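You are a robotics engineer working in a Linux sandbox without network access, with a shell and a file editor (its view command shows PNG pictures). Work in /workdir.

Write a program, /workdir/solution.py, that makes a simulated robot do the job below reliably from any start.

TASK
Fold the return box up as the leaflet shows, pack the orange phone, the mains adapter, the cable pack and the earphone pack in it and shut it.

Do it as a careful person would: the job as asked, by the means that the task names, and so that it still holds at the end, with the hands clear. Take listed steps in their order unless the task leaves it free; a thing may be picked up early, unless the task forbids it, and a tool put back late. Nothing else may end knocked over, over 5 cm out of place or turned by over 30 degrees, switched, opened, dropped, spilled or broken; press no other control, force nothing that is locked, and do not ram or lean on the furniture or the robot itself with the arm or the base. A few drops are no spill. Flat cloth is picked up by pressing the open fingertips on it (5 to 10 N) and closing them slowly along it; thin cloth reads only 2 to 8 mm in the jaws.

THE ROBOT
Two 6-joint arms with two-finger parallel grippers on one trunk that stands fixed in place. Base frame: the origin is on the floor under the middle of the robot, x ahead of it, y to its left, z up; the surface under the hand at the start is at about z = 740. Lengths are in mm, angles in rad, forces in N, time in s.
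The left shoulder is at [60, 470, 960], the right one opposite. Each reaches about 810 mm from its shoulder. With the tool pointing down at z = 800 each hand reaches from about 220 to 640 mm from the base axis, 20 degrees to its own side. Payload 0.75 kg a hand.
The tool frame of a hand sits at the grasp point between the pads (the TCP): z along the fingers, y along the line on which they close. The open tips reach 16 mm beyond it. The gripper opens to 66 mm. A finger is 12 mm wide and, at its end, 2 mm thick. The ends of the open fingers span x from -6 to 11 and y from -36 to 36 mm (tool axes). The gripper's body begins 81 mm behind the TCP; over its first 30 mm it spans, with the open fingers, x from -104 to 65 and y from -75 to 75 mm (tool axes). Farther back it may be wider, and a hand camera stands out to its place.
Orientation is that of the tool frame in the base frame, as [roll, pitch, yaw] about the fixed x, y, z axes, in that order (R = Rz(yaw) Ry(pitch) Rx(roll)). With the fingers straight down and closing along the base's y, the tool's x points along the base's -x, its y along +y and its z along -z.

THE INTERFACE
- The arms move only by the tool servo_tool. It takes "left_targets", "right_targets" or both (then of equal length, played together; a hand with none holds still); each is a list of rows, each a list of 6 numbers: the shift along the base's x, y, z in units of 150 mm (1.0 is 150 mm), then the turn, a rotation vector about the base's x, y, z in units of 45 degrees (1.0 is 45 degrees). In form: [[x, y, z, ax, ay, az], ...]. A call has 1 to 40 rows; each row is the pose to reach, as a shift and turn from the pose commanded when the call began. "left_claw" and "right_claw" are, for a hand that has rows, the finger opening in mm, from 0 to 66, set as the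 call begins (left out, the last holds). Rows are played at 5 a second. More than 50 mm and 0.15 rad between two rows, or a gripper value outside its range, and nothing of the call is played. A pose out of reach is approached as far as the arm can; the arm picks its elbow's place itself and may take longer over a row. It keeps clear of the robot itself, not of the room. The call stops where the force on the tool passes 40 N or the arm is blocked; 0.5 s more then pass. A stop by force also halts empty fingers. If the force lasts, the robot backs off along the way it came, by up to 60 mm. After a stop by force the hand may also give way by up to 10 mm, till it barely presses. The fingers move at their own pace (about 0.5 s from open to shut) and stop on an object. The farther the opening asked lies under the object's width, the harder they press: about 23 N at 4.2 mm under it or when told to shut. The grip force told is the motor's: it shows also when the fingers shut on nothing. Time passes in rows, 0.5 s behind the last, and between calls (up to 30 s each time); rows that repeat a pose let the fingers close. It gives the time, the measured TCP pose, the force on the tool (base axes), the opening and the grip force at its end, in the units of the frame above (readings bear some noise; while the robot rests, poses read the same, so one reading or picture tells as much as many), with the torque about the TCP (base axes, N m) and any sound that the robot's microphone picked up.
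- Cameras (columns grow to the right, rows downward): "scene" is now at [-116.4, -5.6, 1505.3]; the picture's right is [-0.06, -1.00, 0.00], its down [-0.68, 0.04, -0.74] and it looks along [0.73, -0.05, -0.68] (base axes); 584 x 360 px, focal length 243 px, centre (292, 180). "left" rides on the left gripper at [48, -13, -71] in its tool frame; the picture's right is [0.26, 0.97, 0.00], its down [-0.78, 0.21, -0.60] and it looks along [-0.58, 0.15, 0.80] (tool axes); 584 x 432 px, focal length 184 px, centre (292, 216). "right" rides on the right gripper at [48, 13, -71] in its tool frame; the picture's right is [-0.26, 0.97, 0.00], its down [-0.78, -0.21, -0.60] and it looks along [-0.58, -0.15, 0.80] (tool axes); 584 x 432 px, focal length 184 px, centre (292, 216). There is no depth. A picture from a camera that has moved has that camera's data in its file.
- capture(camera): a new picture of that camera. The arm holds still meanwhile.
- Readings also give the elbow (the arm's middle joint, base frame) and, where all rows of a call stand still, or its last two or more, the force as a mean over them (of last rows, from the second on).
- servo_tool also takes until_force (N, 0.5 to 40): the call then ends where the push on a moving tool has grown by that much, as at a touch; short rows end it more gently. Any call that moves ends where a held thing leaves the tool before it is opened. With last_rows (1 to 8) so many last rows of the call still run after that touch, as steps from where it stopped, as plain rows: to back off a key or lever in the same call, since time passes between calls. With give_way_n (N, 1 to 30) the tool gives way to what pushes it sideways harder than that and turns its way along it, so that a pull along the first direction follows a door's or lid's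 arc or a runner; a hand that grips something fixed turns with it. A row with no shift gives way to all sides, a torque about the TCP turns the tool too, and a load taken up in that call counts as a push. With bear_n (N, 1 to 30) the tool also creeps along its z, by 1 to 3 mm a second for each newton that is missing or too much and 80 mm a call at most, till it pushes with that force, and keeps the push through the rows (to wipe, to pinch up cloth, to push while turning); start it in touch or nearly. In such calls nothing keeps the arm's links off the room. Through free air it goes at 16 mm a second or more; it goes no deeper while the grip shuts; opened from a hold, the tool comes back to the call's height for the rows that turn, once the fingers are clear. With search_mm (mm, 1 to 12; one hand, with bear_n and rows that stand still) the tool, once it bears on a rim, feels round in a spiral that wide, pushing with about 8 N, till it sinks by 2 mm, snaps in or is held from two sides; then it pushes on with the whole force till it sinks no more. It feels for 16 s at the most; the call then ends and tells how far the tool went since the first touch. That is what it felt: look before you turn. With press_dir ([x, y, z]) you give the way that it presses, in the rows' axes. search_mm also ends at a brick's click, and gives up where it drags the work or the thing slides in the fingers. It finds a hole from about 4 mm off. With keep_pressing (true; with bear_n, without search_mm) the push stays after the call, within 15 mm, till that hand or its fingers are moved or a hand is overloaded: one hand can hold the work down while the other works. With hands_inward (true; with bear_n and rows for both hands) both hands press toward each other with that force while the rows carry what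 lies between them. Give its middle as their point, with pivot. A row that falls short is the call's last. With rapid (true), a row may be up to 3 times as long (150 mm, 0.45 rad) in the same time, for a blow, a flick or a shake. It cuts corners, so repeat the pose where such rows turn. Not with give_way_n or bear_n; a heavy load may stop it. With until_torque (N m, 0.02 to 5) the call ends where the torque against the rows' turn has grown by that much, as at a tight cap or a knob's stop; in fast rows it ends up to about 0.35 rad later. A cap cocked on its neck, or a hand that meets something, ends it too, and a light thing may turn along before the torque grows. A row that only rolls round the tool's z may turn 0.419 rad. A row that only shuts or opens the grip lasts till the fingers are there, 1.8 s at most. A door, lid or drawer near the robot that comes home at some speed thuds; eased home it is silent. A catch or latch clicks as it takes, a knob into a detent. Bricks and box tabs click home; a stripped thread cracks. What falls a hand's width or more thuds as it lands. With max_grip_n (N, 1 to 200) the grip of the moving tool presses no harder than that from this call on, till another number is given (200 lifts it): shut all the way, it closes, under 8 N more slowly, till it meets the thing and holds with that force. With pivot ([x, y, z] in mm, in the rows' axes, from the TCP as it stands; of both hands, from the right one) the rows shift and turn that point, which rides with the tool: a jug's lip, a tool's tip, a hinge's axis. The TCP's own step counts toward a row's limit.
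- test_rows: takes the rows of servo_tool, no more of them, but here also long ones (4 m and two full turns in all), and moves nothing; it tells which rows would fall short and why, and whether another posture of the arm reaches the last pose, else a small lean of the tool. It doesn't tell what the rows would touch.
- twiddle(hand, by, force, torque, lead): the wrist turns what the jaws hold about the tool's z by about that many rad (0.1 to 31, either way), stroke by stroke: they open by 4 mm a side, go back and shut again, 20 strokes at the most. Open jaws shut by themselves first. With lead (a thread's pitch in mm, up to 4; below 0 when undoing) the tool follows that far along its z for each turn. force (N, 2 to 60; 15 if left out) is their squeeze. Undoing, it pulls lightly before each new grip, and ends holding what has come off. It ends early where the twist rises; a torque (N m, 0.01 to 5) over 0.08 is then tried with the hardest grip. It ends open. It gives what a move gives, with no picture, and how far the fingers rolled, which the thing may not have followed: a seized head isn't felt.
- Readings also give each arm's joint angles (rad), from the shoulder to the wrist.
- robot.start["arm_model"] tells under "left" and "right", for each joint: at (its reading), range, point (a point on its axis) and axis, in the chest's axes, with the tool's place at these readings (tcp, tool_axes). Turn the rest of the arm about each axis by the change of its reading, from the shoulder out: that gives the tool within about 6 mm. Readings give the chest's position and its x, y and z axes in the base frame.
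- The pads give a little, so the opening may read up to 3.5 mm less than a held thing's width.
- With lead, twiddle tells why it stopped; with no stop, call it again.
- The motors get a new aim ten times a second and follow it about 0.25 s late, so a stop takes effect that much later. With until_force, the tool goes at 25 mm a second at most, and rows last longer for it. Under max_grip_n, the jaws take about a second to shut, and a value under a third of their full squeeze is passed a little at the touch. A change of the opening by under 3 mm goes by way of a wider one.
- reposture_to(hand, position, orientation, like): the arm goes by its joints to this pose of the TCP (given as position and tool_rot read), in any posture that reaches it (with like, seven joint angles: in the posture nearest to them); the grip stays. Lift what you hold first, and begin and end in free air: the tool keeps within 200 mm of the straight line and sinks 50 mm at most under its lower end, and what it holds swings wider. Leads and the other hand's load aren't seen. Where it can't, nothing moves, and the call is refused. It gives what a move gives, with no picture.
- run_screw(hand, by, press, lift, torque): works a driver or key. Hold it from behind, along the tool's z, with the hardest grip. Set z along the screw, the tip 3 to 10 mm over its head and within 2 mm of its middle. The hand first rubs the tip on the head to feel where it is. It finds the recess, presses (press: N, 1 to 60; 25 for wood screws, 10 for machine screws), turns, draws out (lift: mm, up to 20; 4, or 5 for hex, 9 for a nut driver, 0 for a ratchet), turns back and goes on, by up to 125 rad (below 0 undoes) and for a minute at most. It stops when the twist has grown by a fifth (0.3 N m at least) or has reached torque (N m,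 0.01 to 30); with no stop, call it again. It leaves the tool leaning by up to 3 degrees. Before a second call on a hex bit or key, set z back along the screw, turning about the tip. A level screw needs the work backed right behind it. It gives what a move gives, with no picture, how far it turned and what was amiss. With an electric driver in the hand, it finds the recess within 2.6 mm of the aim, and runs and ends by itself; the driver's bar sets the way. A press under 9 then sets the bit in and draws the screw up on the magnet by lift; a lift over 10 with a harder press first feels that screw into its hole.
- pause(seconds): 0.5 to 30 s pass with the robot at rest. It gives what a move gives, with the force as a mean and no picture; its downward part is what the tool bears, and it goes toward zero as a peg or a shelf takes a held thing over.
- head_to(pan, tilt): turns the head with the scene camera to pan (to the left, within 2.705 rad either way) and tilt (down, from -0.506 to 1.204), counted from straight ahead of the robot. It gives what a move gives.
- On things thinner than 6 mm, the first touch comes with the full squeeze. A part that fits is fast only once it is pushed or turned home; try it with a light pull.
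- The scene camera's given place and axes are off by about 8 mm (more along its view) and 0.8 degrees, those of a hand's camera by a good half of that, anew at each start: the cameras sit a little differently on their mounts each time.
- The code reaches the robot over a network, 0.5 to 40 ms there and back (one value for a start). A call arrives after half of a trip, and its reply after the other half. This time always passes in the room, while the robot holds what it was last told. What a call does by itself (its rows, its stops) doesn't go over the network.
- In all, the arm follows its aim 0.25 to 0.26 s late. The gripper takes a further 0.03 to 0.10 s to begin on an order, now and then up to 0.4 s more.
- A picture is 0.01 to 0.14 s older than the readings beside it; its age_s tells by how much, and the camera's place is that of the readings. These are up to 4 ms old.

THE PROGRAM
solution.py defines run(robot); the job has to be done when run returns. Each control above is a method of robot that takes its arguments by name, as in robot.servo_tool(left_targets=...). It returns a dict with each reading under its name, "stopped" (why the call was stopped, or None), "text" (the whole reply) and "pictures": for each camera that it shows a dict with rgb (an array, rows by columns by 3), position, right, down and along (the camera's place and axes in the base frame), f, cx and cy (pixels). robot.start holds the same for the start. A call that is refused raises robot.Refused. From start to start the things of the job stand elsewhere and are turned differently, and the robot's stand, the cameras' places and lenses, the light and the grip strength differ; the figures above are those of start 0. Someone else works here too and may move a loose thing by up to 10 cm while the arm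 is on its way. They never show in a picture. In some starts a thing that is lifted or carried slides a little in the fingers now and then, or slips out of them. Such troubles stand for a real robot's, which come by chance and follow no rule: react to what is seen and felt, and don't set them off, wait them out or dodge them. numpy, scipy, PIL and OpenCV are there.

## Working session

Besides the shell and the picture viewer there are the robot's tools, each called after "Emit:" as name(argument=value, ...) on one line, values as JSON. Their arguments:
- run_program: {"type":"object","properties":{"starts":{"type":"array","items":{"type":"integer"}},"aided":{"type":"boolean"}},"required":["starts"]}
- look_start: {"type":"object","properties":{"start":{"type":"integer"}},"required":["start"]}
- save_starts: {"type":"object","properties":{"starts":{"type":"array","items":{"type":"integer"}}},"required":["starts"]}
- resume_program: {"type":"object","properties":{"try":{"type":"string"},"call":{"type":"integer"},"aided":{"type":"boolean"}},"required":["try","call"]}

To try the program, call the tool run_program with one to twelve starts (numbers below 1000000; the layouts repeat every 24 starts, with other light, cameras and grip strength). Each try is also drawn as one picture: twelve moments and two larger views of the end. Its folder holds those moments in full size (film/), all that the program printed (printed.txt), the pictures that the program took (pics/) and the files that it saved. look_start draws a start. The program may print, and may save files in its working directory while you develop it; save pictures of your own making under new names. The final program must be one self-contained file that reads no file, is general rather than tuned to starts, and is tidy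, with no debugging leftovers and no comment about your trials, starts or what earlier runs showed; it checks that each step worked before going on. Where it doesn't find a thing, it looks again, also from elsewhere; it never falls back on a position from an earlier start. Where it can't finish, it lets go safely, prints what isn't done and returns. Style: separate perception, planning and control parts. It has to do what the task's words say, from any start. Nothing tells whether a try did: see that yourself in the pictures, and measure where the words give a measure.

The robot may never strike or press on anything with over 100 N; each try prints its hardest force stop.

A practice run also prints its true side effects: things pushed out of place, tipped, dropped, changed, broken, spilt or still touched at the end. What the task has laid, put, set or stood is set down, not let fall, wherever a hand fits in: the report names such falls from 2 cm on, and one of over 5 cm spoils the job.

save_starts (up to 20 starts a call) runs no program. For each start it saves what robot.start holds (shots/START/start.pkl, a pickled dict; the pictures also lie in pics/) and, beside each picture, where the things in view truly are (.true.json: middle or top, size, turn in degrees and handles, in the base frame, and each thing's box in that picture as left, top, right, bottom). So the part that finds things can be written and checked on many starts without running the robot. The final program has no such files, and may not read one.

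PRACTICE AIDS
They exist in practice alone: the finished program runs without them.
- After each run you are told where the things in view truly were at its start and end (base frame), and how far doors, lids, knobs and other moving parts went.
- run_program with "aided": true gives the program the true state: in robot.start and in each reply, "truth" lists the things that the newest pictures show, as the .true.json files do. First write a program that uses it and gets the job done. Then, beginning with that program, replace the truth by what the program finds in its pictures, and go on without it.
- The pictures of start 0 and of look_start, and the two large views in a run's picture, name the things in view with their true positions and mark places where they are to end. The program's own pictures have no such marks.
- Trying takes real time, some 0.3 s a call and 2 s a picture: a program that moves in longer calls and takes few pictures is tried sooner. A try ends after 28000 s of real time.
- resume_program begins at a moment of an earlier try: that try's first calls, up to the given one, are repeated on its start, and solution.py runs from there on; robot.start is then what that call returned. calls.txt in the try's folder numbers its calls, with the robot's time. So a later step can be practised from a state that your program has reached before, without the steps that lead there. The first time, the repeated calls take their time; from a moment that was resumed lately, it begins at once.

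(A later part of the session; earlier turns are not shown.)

```bash
cd /workdir && cat src/ctl.py src/blank.py
```

```text
import re, builtins
from kin import *
def say(*a):
    with open('out.txt','a') as f: builtins.print(*a,file=f)

ROW_UNITS = np.array([150.0] * 3 + [np.pi / 4] * 3)
STIFFNESS = np.array([140.0, 380.0, 320.0, 20.0, 55.0, 15.0])


class Arm:
    """One soft arm: what it reads, what it was told, and how far it trails."""

    def __init__(self, start, hand):
        self.hand = hand
        self.chain = Chain(start, hand)
        self.offsets = np.zeros(6)
        self.q = self.chain.zero.copy()
        self.read(start)
        self.slip = np.zeros(6)
        self.contact = np.array([4.0, 0.0, 16.0])
        self.trail = np.r_[np.zeros(6), np.ones(6), 2.9, 1.5, 10.0, 10.0]
        self.doubt = np.diag(np.r_[[4.0] * 3, [0.01] * 3, [0.5, 0.2, 0.3, 0.6, 0.6, 0.6], 0.8, 1.5, 15, 15] ** 2)
        self.told = self.command(self.q, self.slip)
        self.goal = self.pose()
        self.push = np.zeros(3)
        self.free = True

    def read(self, reply):
        h = self.hand
        self.q, _ = self.chain.solve(read_pose(reply, h), np.array(reply[h + "_joint angles"])[self.chain.used])
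        self.opening = reply[h + "_gripper_width"]
        self.force = np.array(reply[h + "_contact_force"])
        self.grip = reply[h + "_finger_force"]

    def pose(self):
        """Best estimate of where the tool truly is."""
        return self.chain.forward(self.q + self.offsets)[0]

    def shapes(self):
        """The hand's and the arm's convex parts in the base frame."""
        links = []
        tool, _ = self.chain.forward(self.q + self.offsets, links)
        joints, cube = [*links[0][[1, 2, 4]], apply(tool, [0, 0, -160])], block((-32, 32), (-32, 32), (-32, 32))
        return ([apply(tool, part) for part in hand_parts(self.opening)]
                + [np.vstack([a + cube, b + cube]) for a, b in zip(joints, joints[1:])])

    def compliance(self):
        """How far the tool gives way, in mm for each newton."""
        jac = self.chain.forward(self.q)[1][:3]
        return jac @ np.diag(1e-3 / STIFFNESS) @ jac.T

    def weight_torques(self, q):
        links = []
        tool, jac = self.chain.forward(q, links)
        points, axes = links
        masses = ((0.8, (points[1] + points[2]) / 2, 1), (0.7, (points[2] + points[4]) / 2, 3),
                  (0.2, points[4], 4), (0.75, apply(tool, [-5, 0, -110]), 5))
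        torques = np.zeros(6)
        for mass, centre, last in masses:
            torques[:last + 1] -= 9.81e-3 * mass * np.cross(axes, centre - points)[:last + 1, 2]
        return torques, tool, jac

    def lead_terms(self, q, slip):
        """How the command must lead the joints at q, as a linear map of the trail figures."""
        torques, tool, jac = self.weight_torques(q)
        friction = np.array([3, 6, 3, 4, 5, 4]) + np.array([0, 2, 1.7, 0, 0, 0]) * np.abs(torques)
        joints = np.c_[np.diag(friction * slip), -np.diag(torques)[:, 1:5]] * 1e-3
        return joints, tool, jac

    def command(self, q, slip, push=np.zeros(3)):
        """The pose to tell so that the joints come to q and the tool presses with push."""
        joints, tool, jac = self.lead_terms(q, slip)
        wrench = np.r_[push, np.cross(tool[:3, :3] @ self.contact, push)]
        lead = joints @ self.trail[6:] + jac.T @ wrench * 1e-3 / STIFFNESS
        return displaced(self.chain.forward(q + lead)[0], self.trail[:6])

    def learn(self, moved):
        """Refine the trail figures from a move that ended in free air."""
        joints, _, jac = self.lead_terms(self.q, self.slip)
        terms = np.c_[np.eye(6), jac @ joints]
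        error = difference(self.told, self.command(self.q, self.slip))
        band = np.array([3, 16, 9, 4, 5, 4]) * 1e-3
        loose = np.where(np.abs(moved) > 0.02, 0.15, 1.0) * band
        noise = jac @ np.diag(loose ** 2) @ jac.T + np.diag(np.r_[[0.5] * 3, [0.004] * 3] ** 2)
        self.doubt[:6, :6] += np.diag(np.r_[[0.4] * 3, [0.001] * 3] ** 2)
        gain = self.doubt @ terms.T @ np.linalg.inv(terms @ self.doubt @ terms.T + noise)
        self.trail += gain @ error
        self.doubt -= gain @ terms @ self.doubt

    def settle(self):
        """Take the place where the tool rests as its goal."""
        self.goal = frame(self.goal[:3, :3], self.pose()[:3, 3])

    def lose_track(self):
        """After a stop the arm is told to stay where it is."""
        self.slip = np.zeros(6)
        self.told = self.command(self.q, self.slip)
        self.doubt[:6, :6] += np.diag(np.r_[[3.0] * 3, [0.01] * 3] ** 2)
        self.goal, self.push, self.free = self.pose(), np.zeros(3), False


def line(start, goal, speed=30.0):
    """Poses from start to goal, one for each row, speed in mm a row."""
    step = difference(goal, start)
    count = int(max(np.linalg.norm(step[:3]) / speed, np.linalg.norm(step[3:]) / min(0.11, speed / 100))) + 1
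    return [displaced(start, step * (i + 1) / count) for i in range(count)]


class Stopped(Exception):
    pass


class OutOfReach(Exception):
    pass


class Arms:
    """Plays paths of true tool poses on both arms."""

    carrying = False

    def __init__(self, robot):
        self.robot = robot
        self.arm = {h: Arm(robot.start, h) for h in HANDS}
        self.reply = robot.start

    def __getitem__(self, hand):
        return self.arm[hand]

    def follow(self, paths, claws=None, push=None, touch=(), rest=1, **extras):
        """Play the paths together. Hands in touch, or with a push, end against something."""
        push = push or {}
        count = max([len(p) for p in paths.values()] + [1]) + rest
        commands, moved = {}, {}
        for hand in paths:
            arm = self.arm[hand]
            path = list(paths[hand]) or [arm.goal]
            path += [path[-1]] * (count - len(path))
            pushes = np.atleast_2d(np.array(push.get(hand, np.zeros(3)), float))
            q, slip, commands[hand] = arm.q.copy(), arm.slip.copy(), []
            if not arm.free:
                q = arm.chain.solve(arm.goal, q + arm.offsets)[0] - arm.offsets
            marks = q.copy()
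            for i, pose in enumerate(path):
                solved, miss = arm.chain.solve(pose, q + arm.offsets)
                if miss > 1.0:
                    raise OutOfReach(f"{hand} hand at {pose[:3, 3].round()}")
                change = solved - arm.offsets - q
                marks = np.where(change * slip < 0, q, marks)
                slip = np.clip(slip + change / 0.002, -1, 1)
                q = q + change
                wanted = pushes[min(i, len(pushes) - 1)]
                force = wanted if i else (arm.push + wanted) / 2 if count > 1 else wanted
                commands[hand].append(arm.command(q, slip, force))
            moved[hand] = (q - marks, slip, path[-1], wanted)
        stopped = self.play(commands, claws or {}, extras)
        for hand, (travel, slip, goal, wanted) in moved.items():
            arm = self.arm[hand]
            if stopped:
                continue
            arm.slip, arm.goal, arm.push = slip, goal, wanted
            arm.free = hand not in touch and not wanted.any()
            if arm.free:
                arm.learn(travel)
        return stopped

    def play(self, commands, claws, extras):
        """Send the commanded poses. A stop that only tells of card leaving the fingers is played through."""
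        for hand in commands:
            commands[hand] = [self.arm[hand].told] + commands[hand]
        dense = {hand: [] for hand in commands}
        for i in range(1, len(next(iter(commands.values())))):
            steps = {h: difference(c[i], c[i - 1]) for h, c in commands.items()}
            parts = int(max(max(np.linalg.norm(s[:3]) / 49, np.linalg.norm(s[3:]) / 0.147) for s in steps.values())) + 1
            for hand, step in steps.items():
                dense[hand] += [displaced(commands[hand][i - 1], step * (k + 1) / parts) for k in range(parts)]
        first = 0
        while first < len(next(iter(dense.values()))):
            call, count = dict(extras), 40
            for hand, poses in dense.items():
                turns = [np.linalg.norm(difference(p, self.arm[hand].told)[3:]) for p in poses[first:first + 40]]
                count = min([count] + [i for i, turn in enumerate(turns) if turn > 2.6])
            for hand, poses in dense.items():
                arm, chunk = self.arm[hand], poses[first:first + count]
                call[hand + "_targets"] = [(difference(p, arm.told) / ROW_UNITS).tolist() for p in chunk]
                arm.told = chunk[-1]
                if hand in claws and first == 0:
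                    call[hand + "_claw"] = float(claws[hand])
            self.reply = self.robot.servo_tool(**call)
            for arm in self.arm.values():
                arm.read(self.reply)
            stopped = self.reply["stopped"]
            if stopped:
                for hand in dense:
                    self.arm[hand].lose_track()
                if "left the tool" in stopped and not self.carrying:
                    row = re.search(r"in row (\d+)", stopped)
                    first += int(row.group(1)) - 1 if row else 0
                    return self.play({h: poses[min(first, len(poses) - 1):] for h, poses in dense.items()}, claws, extras)
                say('STOP', stopped)
                raise Stopped(stopped)
            if "out of reach" in self.reply["text"]:
                say('OOR', [x for x in self.reply['text'].split('\n') if 'out of reach' in x][0][-110:])
            first += count
        return None

    def nudge(self, hand, shifts, claw=None, **extras):
        """Shift the commanded pose as it stands, so that a press on something lasts."""
        arm = self.arm[hand]
        rows = [displaced(arm.told, np.r_[shift, 0, 0, 0][:6]) for shift in shifts]
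        stopped = self.play({hand: rows}, {} if claw is None else {hand: claw}, extras)
        arm.free = False
        return stopped

    def go(self, goals, speed=30.0, **options):
        return self.follow({h: line(self.arm[h].goal, g, speed) for h, g in goals.items()}, **options)

    def touch_down(self, hands, depth=25.0):
        """Lower the hands in short steps until each rests on something; tell which do."""
        first = {h: self.arm[h].goal[2, 3] for h in hands}
        steps = {h: float(np.clip(3.5 / np.linalg.inv(self.arm[h].compliance())[2, 2], 1.2, 3.0)) for h in hands}
        moving, landed, lags = list(hands), [], {h: [] for h in hands}
        while moving:
            self.follow({h: [displaced(self.arm[h].goal, np.r_[-steps[h] * UP, 0, 0, 0])] for h in moving},
                        touch=moving, rest=0)
            for hand in list(moving):
                arm = self.arm[hand]
                lags[hand].append((arm.pose()[2, 3] - arm.goal[2, 3], arm.force[2]))
                lag, force = np.array(lags[hand]).T
                if len(lag) > 2 and lag[-1] - lag[-3] > 1.4 * steps[hand] and force[-1] > 9.5:
                    landed.append(hand)
                if hand in landed or first[hand] - arm.goal[2, 3] > depth:
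                    moving.remove(hand)
        for hand in landed:
            self.arm[hand].settle()
        return landed
from kin import *

TABLE_Z = 740.0
HALF_CARD = 1.5
CREASE_RATE = 1.85      # N mm for each rad and each mm of crease
CREASE_KEEPS = 0.6      # the part of a held fold that stays
CREASE_PLAY = 15.0      # degrees that a crease bends without taking a set
EX, EY = np.eye(3)[:2]
SIDES = {"near": 1, "far": -1}


class Panel:
    """One panel of the blank, in the flat blank's frame: x to the near side, y to the lid."""

    def __init__(self, parent, hinge, outward, outline):
        self.parent = parent
        self.hinge = np.array([*hinge, 0.0])
        self.outward = np.array([*outward, 0.0])
        self.axis = np.cross(self.outward, UP)
        self.outline = np.array(outline, float)
        corners = np.c_[self.outline, np.zeros(len(outline))] - self.hinge
        self.length = float((corners @ self.outward).max())
        self.width = float(np.ptp(corners @ self.axis))


def both_halves(half):
    return half + [(-x, y) for x, y in reversed(half)]


def cut_blank():
    panels = {
        "base": Panel(None, (0, 0), (0, 1), both_halves([(99, -74), (99, 74)])),
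        "front wall": Panel("base", (0, -74), (0, -1), both_halves([(100.5, -123), (100.5, -74)])),
        "wall top": Panel("front wall", (0, -123), (0, -1), both_halves([(96.5, -130), (96.5, -123)])),
        "inner wall": Panel("wall top", (0, -130), (0, -1), both_halves([(94, -176.3), (96.5, -130)])),
        "back wall": Panel("base", (0, 74), (0, 1), both_halves([(99, 74), (99, 123)])),
        "lid": Panel("back wall", (0, 123), (0, 1), both_halves([(94.5, 123), (94.5, 261)])),
        "flap": Panel("lid", (0, 261), (0, 1), both_halves([(89.5, 261), (78.5, 301)])),
    }
    parts = {
        "side": ("base", (99, 0), (1, 0), [(99, -70.75), (148.6, -70.75), (148.6, 70.75), (99, 70.75)]),
        "front ear": ("side", (124, -70.75), (0, -1),
                      [(102.3, -129.7), (136.5, -129.7), (147, -109), (147, -70.75), (102.3, -70.75)]),
        "back ear": ("side", (124, 70.75), (0, 1),
                     [(102.3, 70.75), (147, 70.75), (147, 107.5), (136.5, 126.7), (102.3, 126.7)]),
        "wing": ("lid", (94.5, 192), (1, 0), [(94.5, 129.5), (103, 132), (111, 137.5), (118, 145), (124, 153.5),
                                              (136, 174), (136, 238.5), (94.5, 254)]),
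    }
    for side, sign in SIDES.items():
        for name, (parent, hinge, outward, outline) in parts.items():
            flip = np.array([sign, 1])
            parent = f"{side} side" if parent == "side" else parent
            panels[f"{side} {name}"] = Panel(parent, flip * hinge, flip * outward, (flip * np.array(outline))[::sign])
    return panels


PANELS = cut_blank()
CREASES = [name for name, panel in PANELS.items() if panel.parent]
TABS = (36.0, 73.0)     # the span in x of the inner wall's tabs


def carried_by(name):
    """The panel and all that hang on it."""
    return [name] + [n for child, panel in PANELS.items() if panel.parent == name for n in carried_by(child)]


def folded(angles):
    """For each panel, the frame that takes its flat points to where the angles (degrees) put them."""
    frames = {"base": np.eye(4)}
    for name, panel in PANELS.items():
        if panel.parent:
            turn = panel.axis * np.radians(angles.get(name, 0.0))
            frames[name] = frames[panel.parent] @ turn_about(panel.hinge, turn)
    return frames


def crease_torque(name, angle, rest):
    """N mm that it takes to bring a crease to this angle."""
    bend = np.clip(angle - rest, 0, CREASE_PLAY)
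    return CREASE_RATE * PANELS[name].width * np.radians(bend)
```

```bash
cd /workdir && cat src/see.py && cat tcal.py solution.py
```

```text
import cv2
from types import SimpleNamespace
from blank import *

CARD_TINT = 0.5


def camera_frame(picture):
    axes = Rotation.from_matrix(np.c_[picture["right"], picture["down"], picture["along"]]).as_matrix()
    return frame(axes, picture["position"])


def ramp(values, zero, one):
    return np.clip((values - zero) / (one - zero), 0, 1)


def sample(image, pixels):
    """Interpolated values of an image at pixels of any shape."""
    flat = pixels.reshape(-1, 2).astype(np.float32)
    grid = np.resize(flat, (len(flat) // 1024 + 1, 1024, 2)) if len(flat) else np.zeros((1, 1, 2), np.float32)
    values = cv2.remap(image, grid, None, cv2.INTER_LINEAR, borderMode=cv2.BORDER_REPLICATE)
    return values.reshape(-1, *image.shape[2:])[:len(flat)].reshape(pixels.shape[:-1] + image.shape[2:])


class View:
    """One picture, with maps of its light, its tint against the table's, the card in it and what hides things."""

    def __init__(self, camera, picture):
        self.camera, self.focal = camera, picture["f"]
        self.middle = np.array([picture["cx"], picture["cy"]]) - 0.5
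        self.given = self.pose = camera_frame(picture)
        self.rgb = cv2.GaussianBlur(picture["rgb"].astype(np.float32), (0, 0), 0.7) + 6
        self.light = np.log(self.rgb.mean(2))
        self.tint = np.log(self.rgb[..., :2] / self.rgb[..., 2:])

    def grey(self):
        """The tint of the table: that of the plain, lit things which lie in its plane."""
        places = block(np.arange(280, 680, 8), np.arange(-420, 420, 8), TABLE_Z)
        pixels, depth = self.project(places)
        pixels = pixels[self.shows(pixels, depth)]
        tint = sample(self.tint, pixels)[sample(self.light, pixels) > np.log(80)]
        tint = tint[tint[:, 0] < np.percentile(tint[:, 0], 10) + 0.2]
        return np.median(tint, axis=0)

    def classify(self, grey, shapes):
        self.tint = self.tint - grey.astype(np.float32)
        red, green = self.tint[..., 0], self.tint[..., 1]
        self.warmth = np.clip(red, 0, CARD_TINT) / CARD_TINT
        self.card = ramp(red, 0.15, 0.35) * ramp(red, 1.25, 1.05) * ramp(np.abs(green - 0.6 * red), 0.26, 0.16)
        robot = np.zeros(red.shape, np.uint8)
        for shape in shapes:
            self.fill(robot, shape)
        self.robot = cv2.dilate(robot, np.ones((7, 7), np.uint8)) > 0
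        dark = (self.light < np.log(62)) & (red < 0.3) | (self.light < np.log(26))
        dark = cv2.morphologyEx(dark.astype(np.uint8), cv2.MORPH_OPEN, np.ones((4, 4), np.uint8))
        self.blind = np.maximum(cv2.dilate(dark, np.ones((3, 3), np.uint8)), self.robot).astype(np.float32)
        self.blind[[0, 1, -2, -1]] = self.blind[:, [0, 1, -2, -1]] = 1

    def project(self, points):
        local = (points - self.pose[:3, 3]) @ self.pose[:3, :3]
        return self.focal * local[..., :2] / np.maximum(local[..., 2:], 1.0) + self.middle, local[..., 2]

    def rays(self, pixels):
        """Directions in the base frame, one unit deep."""
        return np.c_[(pixels - self.middle) / self.focal, np.ones(len(pixels))] @ self.pose[:3, :3].T

    def on_plane(self, pixels, height):
        rays = self.rays(pixels)
        return self.pose[:3, 3] + rays * (height - self.pose[2, 3]) / np.minimum(rays[:, 2:], -1e-6)

    def shows(self, pixels, depth):
        return (depth > 20) & (pixels > 3).all(-1) & (pixels < np.array(self.light.shape[::-1]) - 4).all(-1)

    def fill(self, mask, points):
        """Mark the outline of a convex body."""
        pixels, depth = self.project(points)
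        if (depth > 6).sum() > 2:
            hull = cv2.convexHull(np.clip(pixels[depth > 6] * 8, -30000, 30000).round().astype(np.int32))
            cv2.fillConvexPoly(mask, hull, 1, shift=3)


class Outline:
    """Points along all edges of the blank's panels, and how a camera sees them."""

    def __init__(self, step=6.0):
        self.sides = np.tile([0.0, 0.0, 1.0], (len(PANELS), 8, 1))
        rows = []
        for index, panel in enumerate(PANELS.values()):
            for k, (a, b) in enumerate(zip(panel.outline, np.roll(panel.outline, -1, 0))):
                along, count = unit(b - a), int(np.linalg.norm(b - a) / step)
                outward = np.array([along[1], -along[0]])
                self.sides[index, k] = [*outward, outward @ a]
                rows += [(*(a + (b - a) * (i + 0.5) / count), 0, *outward, 0, index) for i in range(count)]
        rows = np.array(rows)
        at_tabs = (rows[:, 1] < -176) & (np.abs(rows[:, 0]) > TABS[0]) & (np.abs(rows[:, 0]) < TABS[1])
        rows = rows[~at_tabs]
        self.points, self.outward, self.panel = rows[:, :3], rows[:, 3:6], rows[:, 6].astype(int)
        beyond = np.broadcast_to((self.points + 0.3 * self.outward)[:, :2], (len(PANELS), len(rows), 2))
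        self.crease = (self.outside(beyond) < 0).any(0)

    def outside(self, flat):
        """How far points (a set for each panel) lie outside of that panel."""
        return (flat @ self.sides[:, :, :2].transpose(0, 2, 1) - self.sides[:, None, :, 2]).max(2)

    def depths(self, frames, eye, rays, margin):
        """The depth at which each ray meets each panel; infinite where it misses."""
        origins = ((eye - frames[:, :3, 3])[:, None] @ frames[:, :3, :3])
        ways = rays @ frames[:, :3, :3]
        depth = -origins[..., 2] / np.where(np.abs(ways[..., 2]) < 1e-9, 1e-9, ways[..., 2])
        inside = self.outside(origins[..., :2] + ways[..., :2] * depth[..., None]) < margin
        return np.where(inside & (depth > 0), depth, np.inf)

    def seen(self, view, place, angles, names):
        """The named panels' edges that the view shows, either against the room (free) or against card."""
        frames = np.array([place @ f for f in folded(angles).values()])
        chosen = np.isin(self.panel, [i for i, name in enumerate(PANELS) if name in names])
        panel, crease, eye = self.panel[chosen], self.crease[chosen], view.pose[:3, 3]
        axes = frames[panel, :3, :3]
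        points = np.einsum("nij,nj->ni", axes, self.points[chosen]) + frames[panel, :3, 3]
        outward = np.einsum("nij,nj->ni", axes, self.outward[chosen])
        facing = axes[:, :, 2] * np.sign(np.sum(axes[:, :, 2] * (eye - points), 1))[:, None]
        across = np.cross(np.cross(facing, outward), points - eye)
        across *= (np.sign(np.sum(across * outward, 1)) / (np.linalg.norm(across, axis=1) + 1e-9))[:, None]
        normal = (across @ view.pose[:3, :3])[:, :2]
        normal /= np.linalg.norm(normal, axis=1)[:, None] + 1e-9
        pixels, depth = view.project(points)
        scale = view.focal / np.maximum(depth, 20)
        hidden = (self.depths(frames, eye, view.rays(pixels), 1.0) < depth - 5).any(0)
        behind = self.depths(frames, eye, view.rays(pixels + normal * np.maximum(2.5, 5 * scale)[:, None]), 0.0)
        free = np.isinf(behind.min(0))
        ground = frames[behind.argmin(0), :3, 2]
        ground *= np.sign(np.sum(ground * (eye - points), 1))[:, None]
        rim = np.where(crease[:, None], across, facing * np.sign(np.sum(facing * across, 1))[:, None])
        points = points + HALF_CARD * np.where(free[:, None], rim, facing)
        pixels, depth = view.project(points)
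        keep = view.shows(pixels, depth) & ~hidden & (free | (np.sum(ground * facing, 1) < 0.9))
        keep &= sample(view.blind, pixels) < 0.5
        error = np.hypot(0.4, scale * np.where(free, np.where(crease, 0.9, 0.4), 1.4))
        slope = across * (scale / (np.sum(normal * (across @ view.pose[:3, :3])[:, :2], 1) + 1e-9))[:, None]
        parts = dict(points=points, pixels=pixels, normal=normal, slope=slope, free=free, error=error, panel=panel)
        return SimpleNamespace(**{key: value[keep] for key, value in parts.items()})


def edge_strength(view, edges, shifts):
    """For each edge point and each shift along its normal: how much it looks like its kind of edge, 0 to 1."""
    def read(image, offset):
        return sample(image, edges.pixels[:, None] + (shifts + offset)[..., None] * edges.normal[:, None])

    inner, outer = read(view.card, -2.0), read(view.card, 2.5)
    against_room = (read(view.warmth, -1.0) - read(view.warmth, 1.0)) * (inner > 0.5) * (outer < 0.5)
    against_card = np.tanh(5 * np.abs(read(view.light, -1.0) - read(view.light, 1.0))) * (inner > 0.5) * (outer > 0.5)
    clear = np.maximum(read(view.blind, -2.0), read(view.blind, 2.5)) < 0.5
    return np.maximum(np.where(edges.free[:, None], against_room, against_card), 0) * clear


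def match_edges(view, edges, reach):
    """How far each edge truly lies along its normal, and whether it was found within reach."""
    step = 0.5 if reach.max() < 10 else 1.0
    shifts = np.arange(-reach.max() - step, reach.max() + 1.5 * step, step)
    strength = edge_strength(view, edges, shifts[None])
    peaks = (strength[:, 1:-1] >= strength[:, :-2]) & (strength[:, 1:-1] >= strength[:, 2:])
    weights = np.maximum(1 - 0.6 * (shifts[1:-1] / reach[:, None]) ** 2, 0) * (np.abs(shifts[1:-1]) <= reach[:, None])
    best = (strength[:, 1:-1] * peaks * weights).argmax(1)
    rows = np.arange(len(best))
    before, top, after = (strength[rows, best + k] for k in range(3))
    between = np.clip(0.5 * (before - after) / np.minimum(before - 2 * top + after, -1e-6), -0.5, 0.5)
    return shifts[best + 1] + step * between, (top * peaks[rows, best] * (weights[rows, best] > 0)) > 0.2


class Tracker:
    """Kalman filter over the arms' joint errors, the cameras' mounts, the box's place and its crease angles."""

    JOINTS = {"left": slice(0, 6), "right": slice(6, 12)}
    MOUNT = {"left": slice(12, 18), "right": slice(18, 24), "scene": slice(24, 30)}
    SHAKE, PLACE, ANGLES = slice(30, 36), slice(36, 39), slice(39, 39 + len(CREASES))
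    KNOWN = 6.0

    def __init__(self, start, arms):
        self.arms, self.outline, self.greys, self.mirror = arms, Outline(), {}, 1.0
        self.mounts = {h: inverse(read_pose(start, h)) @ camera_frame(start["pictures"][h]) for h in HANDS}
        hand = [3.0, 3.0, 4.5, 0.008, 0.008, 0.008]
        self.shake = np.array([0.7] * 3 + [0.003] * 3)
        self.state = np.zeros(self.ANGLES.stop)
        self.doubt = np.diag(np.r_[[0.012, 0.015, 0.02, 0.03, 0.03, 0.03] * 2, hand, hand, 1.8 * np.array(hand),
                                   self.shake, 10, 10, 0.05, [0.004] * len(CREASES)] ** 2)

    @property
    def place(self):
        return self.place_at(self.state[self.PLACE])

    @property
    def angles(self):
        return dict(zip(CREASES, np.degrees(self.state[self.ANGLES])))

    def place_at(self, spot):
        """The blank's frame at x, y and a heading of its lid; mirrored so that x is the near side."""
        axes = rot(UP * (spot[2] - np.pi / 2)) @ np.diag([self.mirror, 1, 1])
        return frame(axes, [*spot[:2], TABLE_Z + HALF_CARD])

    def spread(self, name):
        index = self.ANGLES.start + CREASES.index(name)
        return np.degrees(np.sqrt(self.doubt[index, index]))

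    def reset(self, part, values, spreads):
        self.state[part] = values
        self.doubt[part, :] = self.doubt[:, part] = 0
        self.doubt[part, part] = np.diag(np.square(spreads))

    def expect(self, name, angle, spread):
        """A crease was worked and should now stand at about this angle."""
        index = self.ANGLES.start + CREASES.index(name)
        self.reset(slice(index, index + 1), np.radians(angle), np.radians([spread]))

    def loosen(self, shift):
        """The box may have slid by about so many mm."""
        self.doubt[self.PLACE, self.PLACE] += np.diag(np.square([shift, shift, shift / 170]))

    def moved_to(self, place, shift):
        self.reset(self.PLACE, [*place[:2, 3], np.arctan2(place[1, 1], place[0, 1])], [shift, shift, shift / 170])

    def aim(self, view):
        """Give the view its true pose; return how that pose changes with the state."""
        change, mount, shake = np.zeros((6, len(self.state))), self.state[self.MOUNT[view.camera]], self.state[self.SHAKE]
        pose = view.given
        if view.camera in HANDS:
            chain, links = self.arms[view.camera].chain, []
            tool = chain.forward(view.joints + self.state[self.JOINTS[view.camera]], links)[0]
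            pose = tool @ self.mounts[view.camera]
            change[:, self.JOINTS[view.camera]] = np.vstack([np.cross(links[1], pose[:3, 3] - links[0]).T, links[1].T])
        change[:, self.MOUNT[view.camera]] = np.kron(np.eye(2), pose[:3, :3])
        change[:, self.SHAKE] = np.eye(6)
        view.pose = displaced(pose @ frame(rot(mount[3:]), mount[:3]), shake)
        return change

    def view(self, camera, picture):
        view = View(camera, picture)
        self.reset(self.SHAKE, 0.0, self.shake)
        if camera in HANDS:
            arm = self.arms[camera]
            view.joints = arm.chain.solve(view.given @ inverse(self.mounts[camera]), arm.q)[0]
        self.aim(view)
        if camera not in self.greys:
            self.greys[camera] = view.grey()
        shapes = [shape for h in HANDS if h != camera for shape in self.arms[h].shapes()]
        if camera in HANDS:
            mount = self.state[self.MOUNT[camera]]
            tool = view.pose @ inverse(self.mounts[camera] @ frame(rot(mount[3:]), mount[:3]))
            shapes += [apply(tool, part) for part in hand_parts(self.arms[camera].opening)[:2]]
        view.classify(self.greys[camera], shapes)
        return view

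    def slopes(self, view, edges, change):
        """How far each edge moves along its normal with each part of the state."""
        slope, place = edges.slope, self.place
        rows = -np.c_[slope, np.cross(edges.points - view.pose[:3, 3], slope)] @ change
        rows[:, self.PLACE] = np.c_[slope[:, :2], np.cross(edges.points - place[:3, 3], slope)[:, 2]]
        frames, names = folded(self.angles), np.array(list(PANELS))[edges.panel]
        for index, name in enumerate(CREASES):
            pose, moves = place @ frames[name], np.isin(names, carried_by(name))
            lever = edges.points[moves] - apply(pose, PANELS[name].hinge)
            axis = self.mirror * pose[:3, :3] @ PANELS[name].axis
            rows[moves, self.ANGLES.start + index] = np.cross(lever, slope[moves]) @ axis
        return rows

    def refine(self, view, names):
        """Fit the named panels' edges; return the number of free edge points in sight and the share that fit."""
        prior, firmness = self.state.copy(), np.linalg.inv(self.doubt)
        doubt, count, share = self.doubt, 0, 0.0
        for shrink in (1.0, 0.6, 0.35, 0.2, 0.1, 0.0):
            change = self.aim(view)
            edges = self.outline.seen(view, self.place, self.angles, names)
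            if len(edges.free) < 12:
                break
            rows = self.slopes(view, edges, change)
            unsure = np.minimum(2.5 * np.sqrt(np.sum(rows @ self.doubt * rows, 1)), 30.0) * shrink
            shifts, found = match_edges(view, edges, np.minimum(unsure + 1.5 + 2 * edges.error, 32.0))
            found &= edges.free | (unsure < 5)
            step = np.zeros(len(prior))
            for width in (1.0, 0.5, 0.3, 0.3):
                miss = (rows @ step - shifts) / (2 * edges.error + width * unsure)
                weights = found / (2.2 * edges.error + 0.2 * unsure) ** 2 / (1 + miss ** 2) ** 2
                doubt = np.linalg.inv(rows.T @ (rows * weights[:, None]) + firmness)
                step = doubt @ (rows.T @ (weights * shifts) - firmness @ (self.state - prior))
            self.state += step
            fits = found & (np.abs(rows @ step - shifts) < 0.5 + 2 * edges.error)
            count, share = edges.free.sum(), (fits & edges.free).sum() / max(edges.free.sum(), 1)
        self.aim(view)
        return SimpleNamespace(doubt=(doubt + doubt.T) / 2, count=count, share=share)

    def support(self, view, angles, names):
        """How well the picture bears out the named panels at these angles."""
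        edges = self.outline.seen(view, self.place, angles, names)
        if not len(edges.free):
            return 0.0
        shifts = np.outer(0.4 + edges.error, [-1.4, -0.7, 0, 0.7, 1.4])
        strength = (ramp(edge_strength(view, edges, shifts), 0.1, 0.5) * [0.6, 0.9, 1, 0.9, 0.6]).max(1)
        bare = 1 - sample(view.card, edges.pixels - edges.normal * (1.5 + edges.error)[:, None])
        return float(np.sum(np.where(edges.free, strength - 0.4, 0.7 * strength - 0.3) - 0.6 * bare))

    def search(self, view, name):
        """Try all angles that a crease may have, and take the best one if it stands out."""
        angle, spread = self.angles[name], self.spread(name)
        names = [n for n in carried_by(name) if n == name or self.spread(n) < self.KNOWN]
        step = np.degrees(2.0 / max(PANELS[n].length for n in names))
        tries = np.arange(max(-1.0, angle - 3 * spread), min(170.0, angle + 3 * spread), step)
        scores = np.array([self.support(view, {**self.angles, name: a}, names) for a in tries])
        scores -= 0.8 * ((tries - angle) / spread) ** 2
        best = scores.argmax()
        rivals = np.r_[scores[np.abs(tries - tries[best]) > 11], -1.0]
        self.note = (name, tries[best], scores[best], rivals.max())  # dev
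        if scores[best] > 2.5 and scores[best] > rivals.max() + 2.5:
            self.expect(name, tries[best], 4.0)

    def known_panels(self):
        loose = [n for name in CREASES if self.spread(name) > self.KNOWN for n in carried_by(name)]
        return [name for name in PANELS if name not in loose]

    def update(self, view):
        """Take in a picture. Return whether the box is where the filter has it; None if too little is in sight."""
        before = self.state.copy(), self.doubt.copy()
        if len(self.known_panels()) < len(PANELS):
            self.refine(view, self.known_panels())
            for name in CREASES:
                if self.spread(name) > self.KNOWN and PANELS[name].parent in self.known_panels():
                    self.search(view, name)
            self.state[:self.ANGLES.start] = before[0][:self.ANGLES.start]
        fit = self.refine(view, self.known_panels())
        self.fit = fit  # dev
        if fit.count < 15 or fit.share < 0.6:
            self.state, self.doubt = before
            self.aim(view)
            return None if fit.count < 15 else False
        self.doubt = fit.doubt
        return True

    def best_spot(self, view, spot, span, turn, step):
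        """The place near spot where the box's outline best parts card from the rest, and its score."""
        edges = self.outline.seen(view, self.place_at(spot), self.angles, self.known_panels())
        every = np.flatnonzero(edges.free)[::2]
        out = edges.slope[every] / np.linalg.norm(edges.slope[every], axis=1)[:, None]
        probes = np.r_[edges.points[every] - step * out, edges.points[every] + step * out] - [*spot[:2], 0]
        signs = np.repeat([1.0, -1.0], len(every)) / max(len(every), 1)
        shifts = block(np.arange(-span, span + 1, step), np.arange(-span, span + 1, step), 0) + [*spot[:2], 0]
        card = (view.card - 0.5) * (1 - view.blind)
        best = (-1.0, spot)
        for angle in np.arange(-turn, turn + 1e-3, step / 170):
            scores = sample(card, view.project(shifts[:, None] + probes @ rot(UP * angle).T)[0]) @ signs
            if scores.max() > best[0]:
                best = (scores.max(), np.r_[shifts[scores.argmax(), :2], spot[2] + angle])
        return best

    def find(self, view, spots, span, turn):
        """Search a scene picture for the box around the given spots; tell whether it was found."""
        rough = [self.best_spot(view, spot, span, turn, 14.0)[1] for spot in spots]
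        _, spot = max((self.best_spot(view, spot, 20, 0.12, 5.0) for spot in rough), key=lambda found: found[0])
        before = self.state.copy(), self.doubt.copy()
        self.reset(self.PLACE, spot, [8.0, 8.0, 0.05])
        if self.update(view):
            return True
        self.state, self.doubt = before
        return False

    def find_blank(self, view):
        spots = [np.array([400.0, -60 * side, side * np.pi / 2]) for side in (-1, 1)]
        if not self.find(view, spots, 168, 0.9):
            return False
        self.mirror = -np.sign(np.sin(self.state[self.PLACE][2]))
        return True
import sys,pickle,glob,time; sys.path.insert(0,'src')
from devjob import *; from see import *; from plot import grid
def overlay(tr,view,tag='',crop=None):
    im=np.clip(view.rgb-6,0,255).astype('u1')[...,::-1].copy(); im[view.blind>0]=im[view.blind>0]//2+np.array([50,0,0],'u1')
    k=3 if view.camera=='scene' else 1
    im=cv2.resize(im,None,fx=k,fy=k,interpolation=cv2.INTER_CUBIC)
    e=tr.outline.seen(view,tr.place,tr.angles,list(PANELS))
    for p,f in zip(e.pixels,e.free): cv2.circle(im,tuple(np.round(((p+.5)*k-.5)*4).astype(int)),5,(0,255,0) if f else (255,0,255),-1,shift=2)
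    if k>1:
        c=(view.project(apply(tr.place,[0,50,0]))[0]*k).astype(int); x,y=np.clip(c[0]-292,0,im.shape[1]-584),np.clip(c[1]-216,0,im.shape[0]-432); im=im[y:y+432,x:x+584].copy()
    cv2.putText(im,tag,(5,22),0,.7,(0,255,255),2); return im
if __name__=='__main__':
  ims=[]
  for run in sys.argv[1:]:
    log=pickle.load(open(glob.glob(f'runs/{run}*')[0]+'/log.pkl','rb')); st=log[0][2]
    arms={h:Arm(st,h) for h in HANDS}; tr=Tracker(st,arms); B=TrueBox(); B.update(st); out=[]; t0=time.time()
    for i,(n,k,r) in enumerate(log[1:],1):
        if n=='servo_tool':
            for h in HANDS: arms[h].read(r)
        if n=='capture':
            c=k['camera']; v=tr.view(c,r['pictures'][c]); ok=tr.find_blank(v) if not out else tr.update(v)
            for h in HANDS: arms[h].offsets=tr.state[tr.JOINTS[h]].copy()
            out.append(f"{c[0]}{tr.fit.count}/{tr.fit.share:.2f}{'' if ok else '!'}"); ims.append(cv2.resize(overlay(tr,v,f'{i} {out[-1]}'),None,fx=.55,fy=.55,interpolation=cv2.INTER_AREA))
    d=difference(tr.place,B.place) if tr.mirror>0 else np.r_[tr.place[:3,3]-B.place[:3,3],0,0,np.cross(B.place[:3,1],tr.place[:3,1])[2]]
    print(run,*out,f'{time.time()-t0:.0f}s'); print('   box err',d[:2],np.degrees(d[5]).round(2),'L',np.degrees(tr.state[:6]),'R',np.degrees(tr.state[6:12]),'mounts',tr.state[12:15],tr.state[18:21],tr.state[24:27], {c:g.round(2).tolist() for c,g in tr.greys.items()} if 0 else '')
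  grid(ims[:20],4)
import sys; sys.path.insert(0,'/workdir/src')
from devjob import *
VIEWS=[((0,120,110),(0,10),EY),((110,60,70),(7,25),EY),((-110,70,80),(-7,36),EY),((0,10,80),(0,42),EY),
       ((70,60,100),(5,30),EX),((60,170,90),(8,-10),EX),((90,110,90),(25,0),EX-0.5*EY)]
def main(robot):
    arms=Arms(robot); box=TrueBox(); box.update(robot.start)
    def side(h,x=0,y=0): return frame(np.diag([-1.,1 if h=='left' else -1,1]),[x,y,TABLE_Z])
    park={h:Stance((-330,430,230),(0,0),EX).pose(side(h),h)[0] for h in HANDS}
    arms.go(park); box.update(robot.capture(camera='scene'))
    c=apply(box.place,[0,61,0])
    for h in HANDS:
        for t,l,a in VIEWS:
            arms.go({h:Stance(t,l,a).pose(side(h,np.clip(c[0],370,420),np.clip(c[1],-40,40)),h)[0]},rest=2); robot.capture(camera=h)
        for n,t in box.items.items():
            if n in('orange phone','mains adapter','cable pack','earphone pack') and (t['centre'][1]>0)==(h=='left'):
                p=np.array(t['centre']); d=SHOULDERS[h][:2]-p[:2]; yaw=np.arctan2(d[1],d[0])
                arms.go({h:Stance((10,0,85),(np.interp(np.linalg.norm(d),[450,700],[0,40]),0),EX).pose(frame(rot(UP*yaw),[*p[:2],TABLE_Z]),h)[0]},rest=2); robot.capture(camera=h)
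        arms.go({h:park[h]})
run=wrap(main)
```

```bash
cd /workdir && cat src/plan.py src/hands.py
```

```text
from blank import *

SHOULDERS = {"left": np.array([60.0, 470.0, 960.0]), "right": np.array([60.0, -470.0, 960.0])}
TIP_Z, TIP_X, TIP_HALF_WIDTH = 16.0, 4.0, 5.0
PAD_SPLAY = 4.5
WIDE = 66.0
RAMP = 7.0


class Stance:
    """A fingertip's place, the hand's lean and its push, all in the blank's frame.

    lean gives the degrees by which the hand leans toward x and toward y; the fingers close at right
    angles to across. With finger, tip is the pad's end of the finger that lies in that direction.
    """

    def __init__(self, tip, lean, across, finger=None, opening=0.0, push=(0, 0, 0), lowest=False):
        self.tip, self.lean, self.across = np.array(tip, float), np.array(lean, float), np.array(across, float)
        self.finger, self.opening, self.push, self.lowest = finger, opening, np.array(push, float), lowest

    def but(self, shift=(0, 0, 0), **changes):
        other = Stance(**{**vars(self), **changes})
        other.tip = other.tip + shift
        return other

    def pose(self, place, hand):
        """The tool's pose in the base frame, with the blank's frame at place, and the tip in tool axes."""
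        axes, tip = place[:3, :3], apply(place, self.tip)
        z = -unit(axes @ np.r_[np.tan(np.radians(self.lean)), 1.0])
        y = unit(np.cross(z, axes @ self.across))
        if (axes @ self.across)[:2] @ (SHOULDERS[hand] - tip)[:2] < 0:
            y = -y
        x = np.cross(y, z)
        point = np.array([TIP_X, 0.0, TIP_Z])
        if self.lowest:
            point[0] -= TIP_HALF_WIDTH * np.sign(x[2])
        if self.finger is not None:
            point[1] = self.opening / 2 * np.sign(y @ axes @ self.finger)
        tool = np.c_[x, y, z]
        return frame(tool, tip - tool @ point), point


def lean_of(outward, ramp, along):
    """Lean of a hand that tips outward by ramp and, about its closing line, by the vector along."""
    return outward[:2] * ramp + np.degrees(np.arctan(np.tan(np.radians(along)) / np.cos(np.radians(ramp))))


def hold_stance(x, y, lean, press=0.0):
    """Both open fingertips on a flat panel."""
    return Stance((x, y, HALF_CARD), lean, EY, opening=WIDE, push=-press * UP, lowest=True)


def blend(keys, step):
    """Crease angles that lead through the given sets of angles in steps of about so many degrees."""
    keys = [np.array(k, float) for k in keys]
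    rows = [keys[0]]
    for first, last in zip(keys, keys[1:]):
        count = int(np.abs(last - first).sum() / step) + 1
        rows += [first + (last - first) * (k + 1) / count for k in range(count)]
    return rows


class Edge:
    """The free edge at the end of a run of panels whose parent lies flat, worked with the outer finger's pad."""

    def __init__(self, names, shift, along, opening=WIDE):
        self.names, self.along, self.opening = list(names), np.array(along, float), opening
        self.panel = PANELS[self.names[-1]]
        self.outward = self.panel.outward
        self.end = self.panel.hinge + shift + self.panel.length * self.outward - HALF_CARD * UP

    def radial(self, angle):
        return np.cos(np.radians(angle)) * self.outward + np.sin(np.radians(angle)) * UP

    def corner(self, angles):
        """The edge's outer corner."""
        return apply(folded(dict(zip(self.names, angles)))[self.names[-1]], self.end)

    def stance(self, angles, margin=0.0, gap=0.0, push=(0, 0, 0), ramp=RAMP, opening=WIDE):
        """The pad lies gap outside the edge, with its tip margin past it."""
        tip = self.corner(angles) + gap * self.outward - margin * self.radial(max(sum(angles), 90 - ramp - PAD_SPLAY))
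        tip[2] = max(tip[2], -HALF_CARD)
        return Stance(tip, lean_of(self.outward, ramp, self.along), self.panel.axis, self.outward, opening, push, True)

    def prise(self, rest, top, squeeze, opening):
        """Raise the edge by the pad's hold on it."""
        return [self.stance(a, 0, 0, -self.outward * squeeze, RAMP, opening)
                for a in blend([rest, top], 2.0)[1:]]

    def bending_force(self, angles, rest, margin):
        """The push at the edge that bends the crease which gives way first."""
        lengths = np.cumsum([PANELS[n].length for n in self.names][::-1])[::-1] - margin
        forces = [crease_torque(n, a, r) / length for n, a, r, length in zip(self.names, angles, rest, lengths)]
        return forces[0] if angles[0] < 85 else forces[-1]

    def sweep(self, keys, ramp=RAMP):
        """Push an edge that stands off the table on through the given sets of angles."""
        margin, stances = min(10.0, self.corner(keys[0])[2] + HALF_CARD), []
        for angles in blend(keys, 6.0):
            slope = sum(angles)
            push = self.radial(slope + 90) * self.bending_force(angles, keys[0], margin * (slope > 85))
            push -= self.radial(slope) * np.interp(slope, [35, 70], [4.0, 0.0])
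            lean = np.interp(slope, [30, 90], [RAMP, ramp])
            stances.append(self.stance(angles, margin, 0, push, lean, self.opening if slope > 45 else WIDE))
        return stances


def plough(edge, start, radius, top, ramp=35.0, force=4.0):
    """The outer fingertip slides in under a raised edge and lifts it on an arc about the first crease."""
    hinge = PANELS[edge.names[0]].hinge - HALF_CARD * UP + (edge.end @ edge.panel.axis) * edge.panel.axis
    lean = lean_of(edge.outward, ramp, edge.along)
    way = [(r, 0.0, -2 * edge.outward) for r in np.arange(start, radius, -4.0)]
    way += [(radius, a, edge.radial(a + 90) * force) for a in np.r_[np.arange(0, top - 2, 6.0), top]]
    return [Stance(hinge + r * edge.radial(a), lean, edge.panel.axis, edge.outward, WIDE, push, True) for r, a, push in way]


def ear_swing(name, side_angle, top, height=22.0, radius=46.0, lean=20.0):
    """Shut fingers swing an ear in about its upright crease."""
    panel = PANELS[name]
    sign, end = np.sign(panel.hinge[:2])
    spot = np.array([sign * (99 + height), panel.hinge[1], 0.0]) + panel.outward * radius
    rows = []
    for angle in np.r_[np.arange(-14, top - 3, 9.0), top]:
        place = folded({panel.parent: side_angle, name: angle})[name]
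        rows.append(Stance(apply(place, spot) - place[:3, 2] * np.interp(angle, [0, 90], [14, 7]), (0, end * lean), EY))
    return rows


FRONT = ["front wall", "wall top", "inner wall"]


def roll_over(rest):
    """The inner fingertip rolls the inner wall over, then presses it down close to its crease.

    Pressed there, the narrow wall top folds first. The outer finger backs the front wall short of upright:
    further in, the wall would lever the ears under the inner wall.
    """
    spot, stances = np.array([0.0, -169.0, -HALF_CARD]), []
    for angles in blend([rest, (86, 28, 15), (88, 37, 23)], 8.0):
        tip = apply(folded(dict(zip(FRONT, angles)))["inner wall"], spot) - 2 * EY
        stances.append(Stance(tip, (0, -22), EX, EY, 52.0))
    way = [(-42, 71, 25, 52), (-44, 67, 29, 48), (-48, 64, 33, 40), (-54, 62, 36, 32), (-60, 60, 38, 26),
           (-61, 56, 38, 26), (-61, 52, 36, 22), (-61, 48, 32, 22), (-61, 44, 27, 22), (-61, 40, 21, 22),
           (-60, 37, 15, 22)]
    return stances + [Stance((0, y, z), (0, -lean), EX, EY, opening, -3 * UP) for y, z, lean, opening in way]


def reach_behind():
    """The inner fingertip slides down the inner wall to the base, just beyond the wall's lower edge."""
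    way = [(-56, 35, 8), (-53, 30, 2), (-50, 24, -3), (-48, 18, -3), (-47, 12, -3), (-46, 7, -3), (-46, 3, -3)]
    return [Stance((0, y, z), (0, -lean), EX, EY, 38.0 if z > 15 else 30.0) for y, z, lean in way]


def pinch_wall():
    """The outer finger stays on the front wall while the inner one draws the tabs over the base."""
    return [Stance((0, -76, 3), (0, 3), EX, -EY, opening) for opening in (26.0, 22.0, 18.0, 14.0, 10.0)]


def wall_grip(opening=34.0):
    """The fingers astride the finished front wall, which serves as a handle."""
    return Stance((0, -70.5, 24), (5, 0), EX, opening=opening)


def lid_point(back, lid, x, along, depth=-HALF_CARD):
    """A point so far along the lid from its hinge, and so deep under its middle plane."""
    return apply(folded({"back wall": back, "lid": lid})["lid"], [x, 123 + along, depth])


def on_flap(back, flap, opening, pull=0.0):
    """The fingers astride the flap; a pull keeps the lid in line with the back wall."""
    place = folded({"back wall": back, "flap": flap})["flap"]
    tip = apply(place, [0, 276, 0]) + pull * rot([np.radians(back), 0, 0])[:, 1]
    return Stance(tip, (8, 90 - back - flap), EX, opening=opening)


def push_lid(keys, x=0.0, along=122.0, lean=44.0):
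    """Shut fingers push the lid's back through the given angles of the back wall and the lid."""
    return [Stance(lid_point(b, l, x, along, -5.0), (0, lean), EY) for b, l in blend(keys, 7.0)]


def backstop(end):
    """Both fingertips stand against the front wall (-1) or the back wall (1) from outside."""
    return Stance((0, end * 81, 28), (0, end * 38), EY, opening=WIDE)


def astride_corner(lid, flap, gap=0.0, on_lid=24.0, on_flap=23.0, push=0.0):
    """One fingertip lies on the lid and one on the flap, on either side of their crease."""
    frames = folded({"back wall": 89, "lid": lid, "flap": flap})
    inner = apply(frames["lid"], [0, 261 - on_lid, -HALF_CARD - gap])
    outer = apply(frames["flap"], [0, 261 + on_flap, -HALF_CARD - gap])
    span = inner - outer
    return Stance(outer, (0, -np.degrees(np.arctan2(span[2], span[1]))), EX, -EY, np.linalg.norm(span), (0, push, -push))
from ctl import *
from plan import *


class Hands:
    """Plays stances, given in the blank's frame, on the two arms."""

    def __init__(self, arms, box):
        self.arms, self.box = arms, box
        self.level = {hand: 0.0 for hand in HANDS}
        self.stance = {}
        self.holder, self.press = None, np.zeros(3)

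    def pose(self, hand, stance):
        pose, self.arms[hand].contact = stance.pose(self.box.place, hand)
        pose[2, 3] += self.level[hand]
        return pose

    def tip(self, hand):
        """Where the working fingertip is, in the blank's frame."""
        arm = self.arms[hand]
        point = np.array([arm.contact[0], np.sign(arm.contact[1]) * arm.opening / 2, arm.contact[2]])
        return apply(inverse(self.box.place) @ arm.pose(), point) - self.level[hand] * UP

    def nudge(self, hand, shifts, claw=None, **options):
        return self.arms.nudge(hand, np.array(shifts, float) @ self.box.place[:3, :3].T, claw, **options)

    def rock(self, hand, way, angles, claw=None, **options):
        """Lean the hand further toward way (degrees, row by row) about its fingertips, keeping any press."""
        arm = self.arms[hand]
        pose, axis = arm.pose(), np.cross(UP, self.box.place[:3, :3] @ way)
        tips = apply(pose, [TIP_X, 0, TIP_Z])
        steps = [difference(turn_about(tips, axis * np.radians(a)) @ pose, pose) for a in angles]
        return self.arms.nudge(hand, steps, claw, **options)

    def play(self, stances, rest=1, touch=(), **options):
        """One row for each stance. A hand that holds the blank leans against the other's push."""
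        stances = dict(stances)
        if self.holder and self.holder not in stances:
            (rows,), hold = stances.values(), self.stance[self.holder]
            stances[self.holder] = [hold.but(push=self.press - 0.7 * s.push * [1, 1, 0]) for s in rows]
        count = max(len(row) for row in stances.values())
        stances = {h: row + row[-1:] * (count - len(row)) for h, row in stances.items()}
        cuts = [i for i in range(1, count) if any(row[i].opening != row[i - 1].opening for row in stances.values())]
        for first, end in zip([0] + cuts, cuts + [count]):
            part = {h: row[first:end] for h, row in stances.items()}
            paths = {h: [self.pose(h, s) for s in row] for h, row in part.items()}
            push = {h: [self.box.place[:3, :3] @ s.push for s in row] for h, row in part.items()}
            if self.holder in paths:
                paths[self.holder] = []
            claws = {h: row[0].opening for h, row in part.items() if row[0].opening != self.stance[h].opening}
            self.stance.update({h: row[-1] for h, row in part.items()})
            stopped = self.arms.follow(paths, claws, push, touch, rest if end == count else 0, **options)
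            if stopped:
                return stopped
        return None

    def guide(self, hand, stances, press=14.0, shove=10.0, after=None):
        """Play row by row, and lean against whatever keeps the fingertip off its path."""
        arm, axes, extra = self.arms[hand], self.box.place[:3, :3], np.zeros(3)
        for stance in stances:
            if self.play({hand: [stance.but(push=stance.push + axes.T @ extra)]}, rest=0, touch=[hand]):
                return False
            error = apply(arm.goal, arm.contact) - apply(arm.pose(), arm.contact)
            stiffness = np.linalg.inv(arm.compliance())
            if (extra + 0.6 * stiffness @ error)[2] < -press:
                error[2] = 0.0
            extra = np.clip(extra + 0.6 * stiffness @ error, [-shove, -shove, -press], [shove, shove, 4.0])
            if after: after(axes.T @ error, axes.T @ extra)
        return True

    def go(self, stances, speed=30.0, **options):
        self.stance.update(stances)
        return self.arms.go({h: self.pose(h, s) for h, s in stances.items()}, speed, **options)

    def lifted(self, hand, height):
        """The hand's goal raised so that its lowest fingertip is at least that far over the table."""
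        arm = self.arms[hand]
        if hand == self.holder:
            self.holder = None
            arm.settle()
            self.arms.follow({hand: []}, push={hand: [arm.push * part for part in (0.8, 0.6, 0.45, 0.3, 0.15, 0)]},
                             touch=[hand], rest=5)
        tips = apply(arm.goal, [[TIP_X, y, TIP_Z] for y in (-WIDE / 2, WIDE / 2)])
        return displaced(arm.goal, np.r_[max(0.0, TABLE_Z + height - tips[:, 2].min()) * UP, 0, 0, 0])

    def rise(self, hands, height):
        self.arms.go({h: self.lifted(h, height) for h in hands}, 20.0)

    def travel(self, stances, height=85.0, speed=12.0):
        """Up, across and down again to the stances, without their push."""
        self.rise(stances, height)
        overs = {h: self.pose(h, s.but(max(0.0, height - s.tip[2]) * UP)) for h, s in stances.items()}
        self.arms.go(overs, claws={h: s.opening for h, s in stances.items()})
        return self.go(stances, speed)

    def land(self, stances, height=85.0, depth=16.0):
        """Bring the fingertips down on what lies at the stances; tell which hands felt it."""
        self.travel({h: s.but(22 * UP) for h, s in stances.items()}, height)
        self.go({h: s.but(7 * UP) for h, s in stances.items()}, 6.0)
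        landed = self.arms.touch_down(list(stances), depth)
        for hand in landed:
            self.level[hand] += self.arms[hand].pose()[2, 3] - self.pose(hand, stances[hand])[2, 3]
        return landed

    def hold(self, hand, stance, height=85.0, press=23.0):
        """Press the blank down with one hand; the push stays till that hand is moved."""
        self.land({hand: stance}, height)
        arm, push = self.arms[hand], 0.8 * press
        for _ in range(4):
            self.arms.follow({hand: []}, push={hand: -push * UP}, rest=2)
            lack = press - arm.force[2]
            if abs(lack) < 2.5:
                break
            push = min(push + 1.2 * lack, 2 * press)
        self.holder, self.press, self.stance[hand] = hand, arm.push, stance
```

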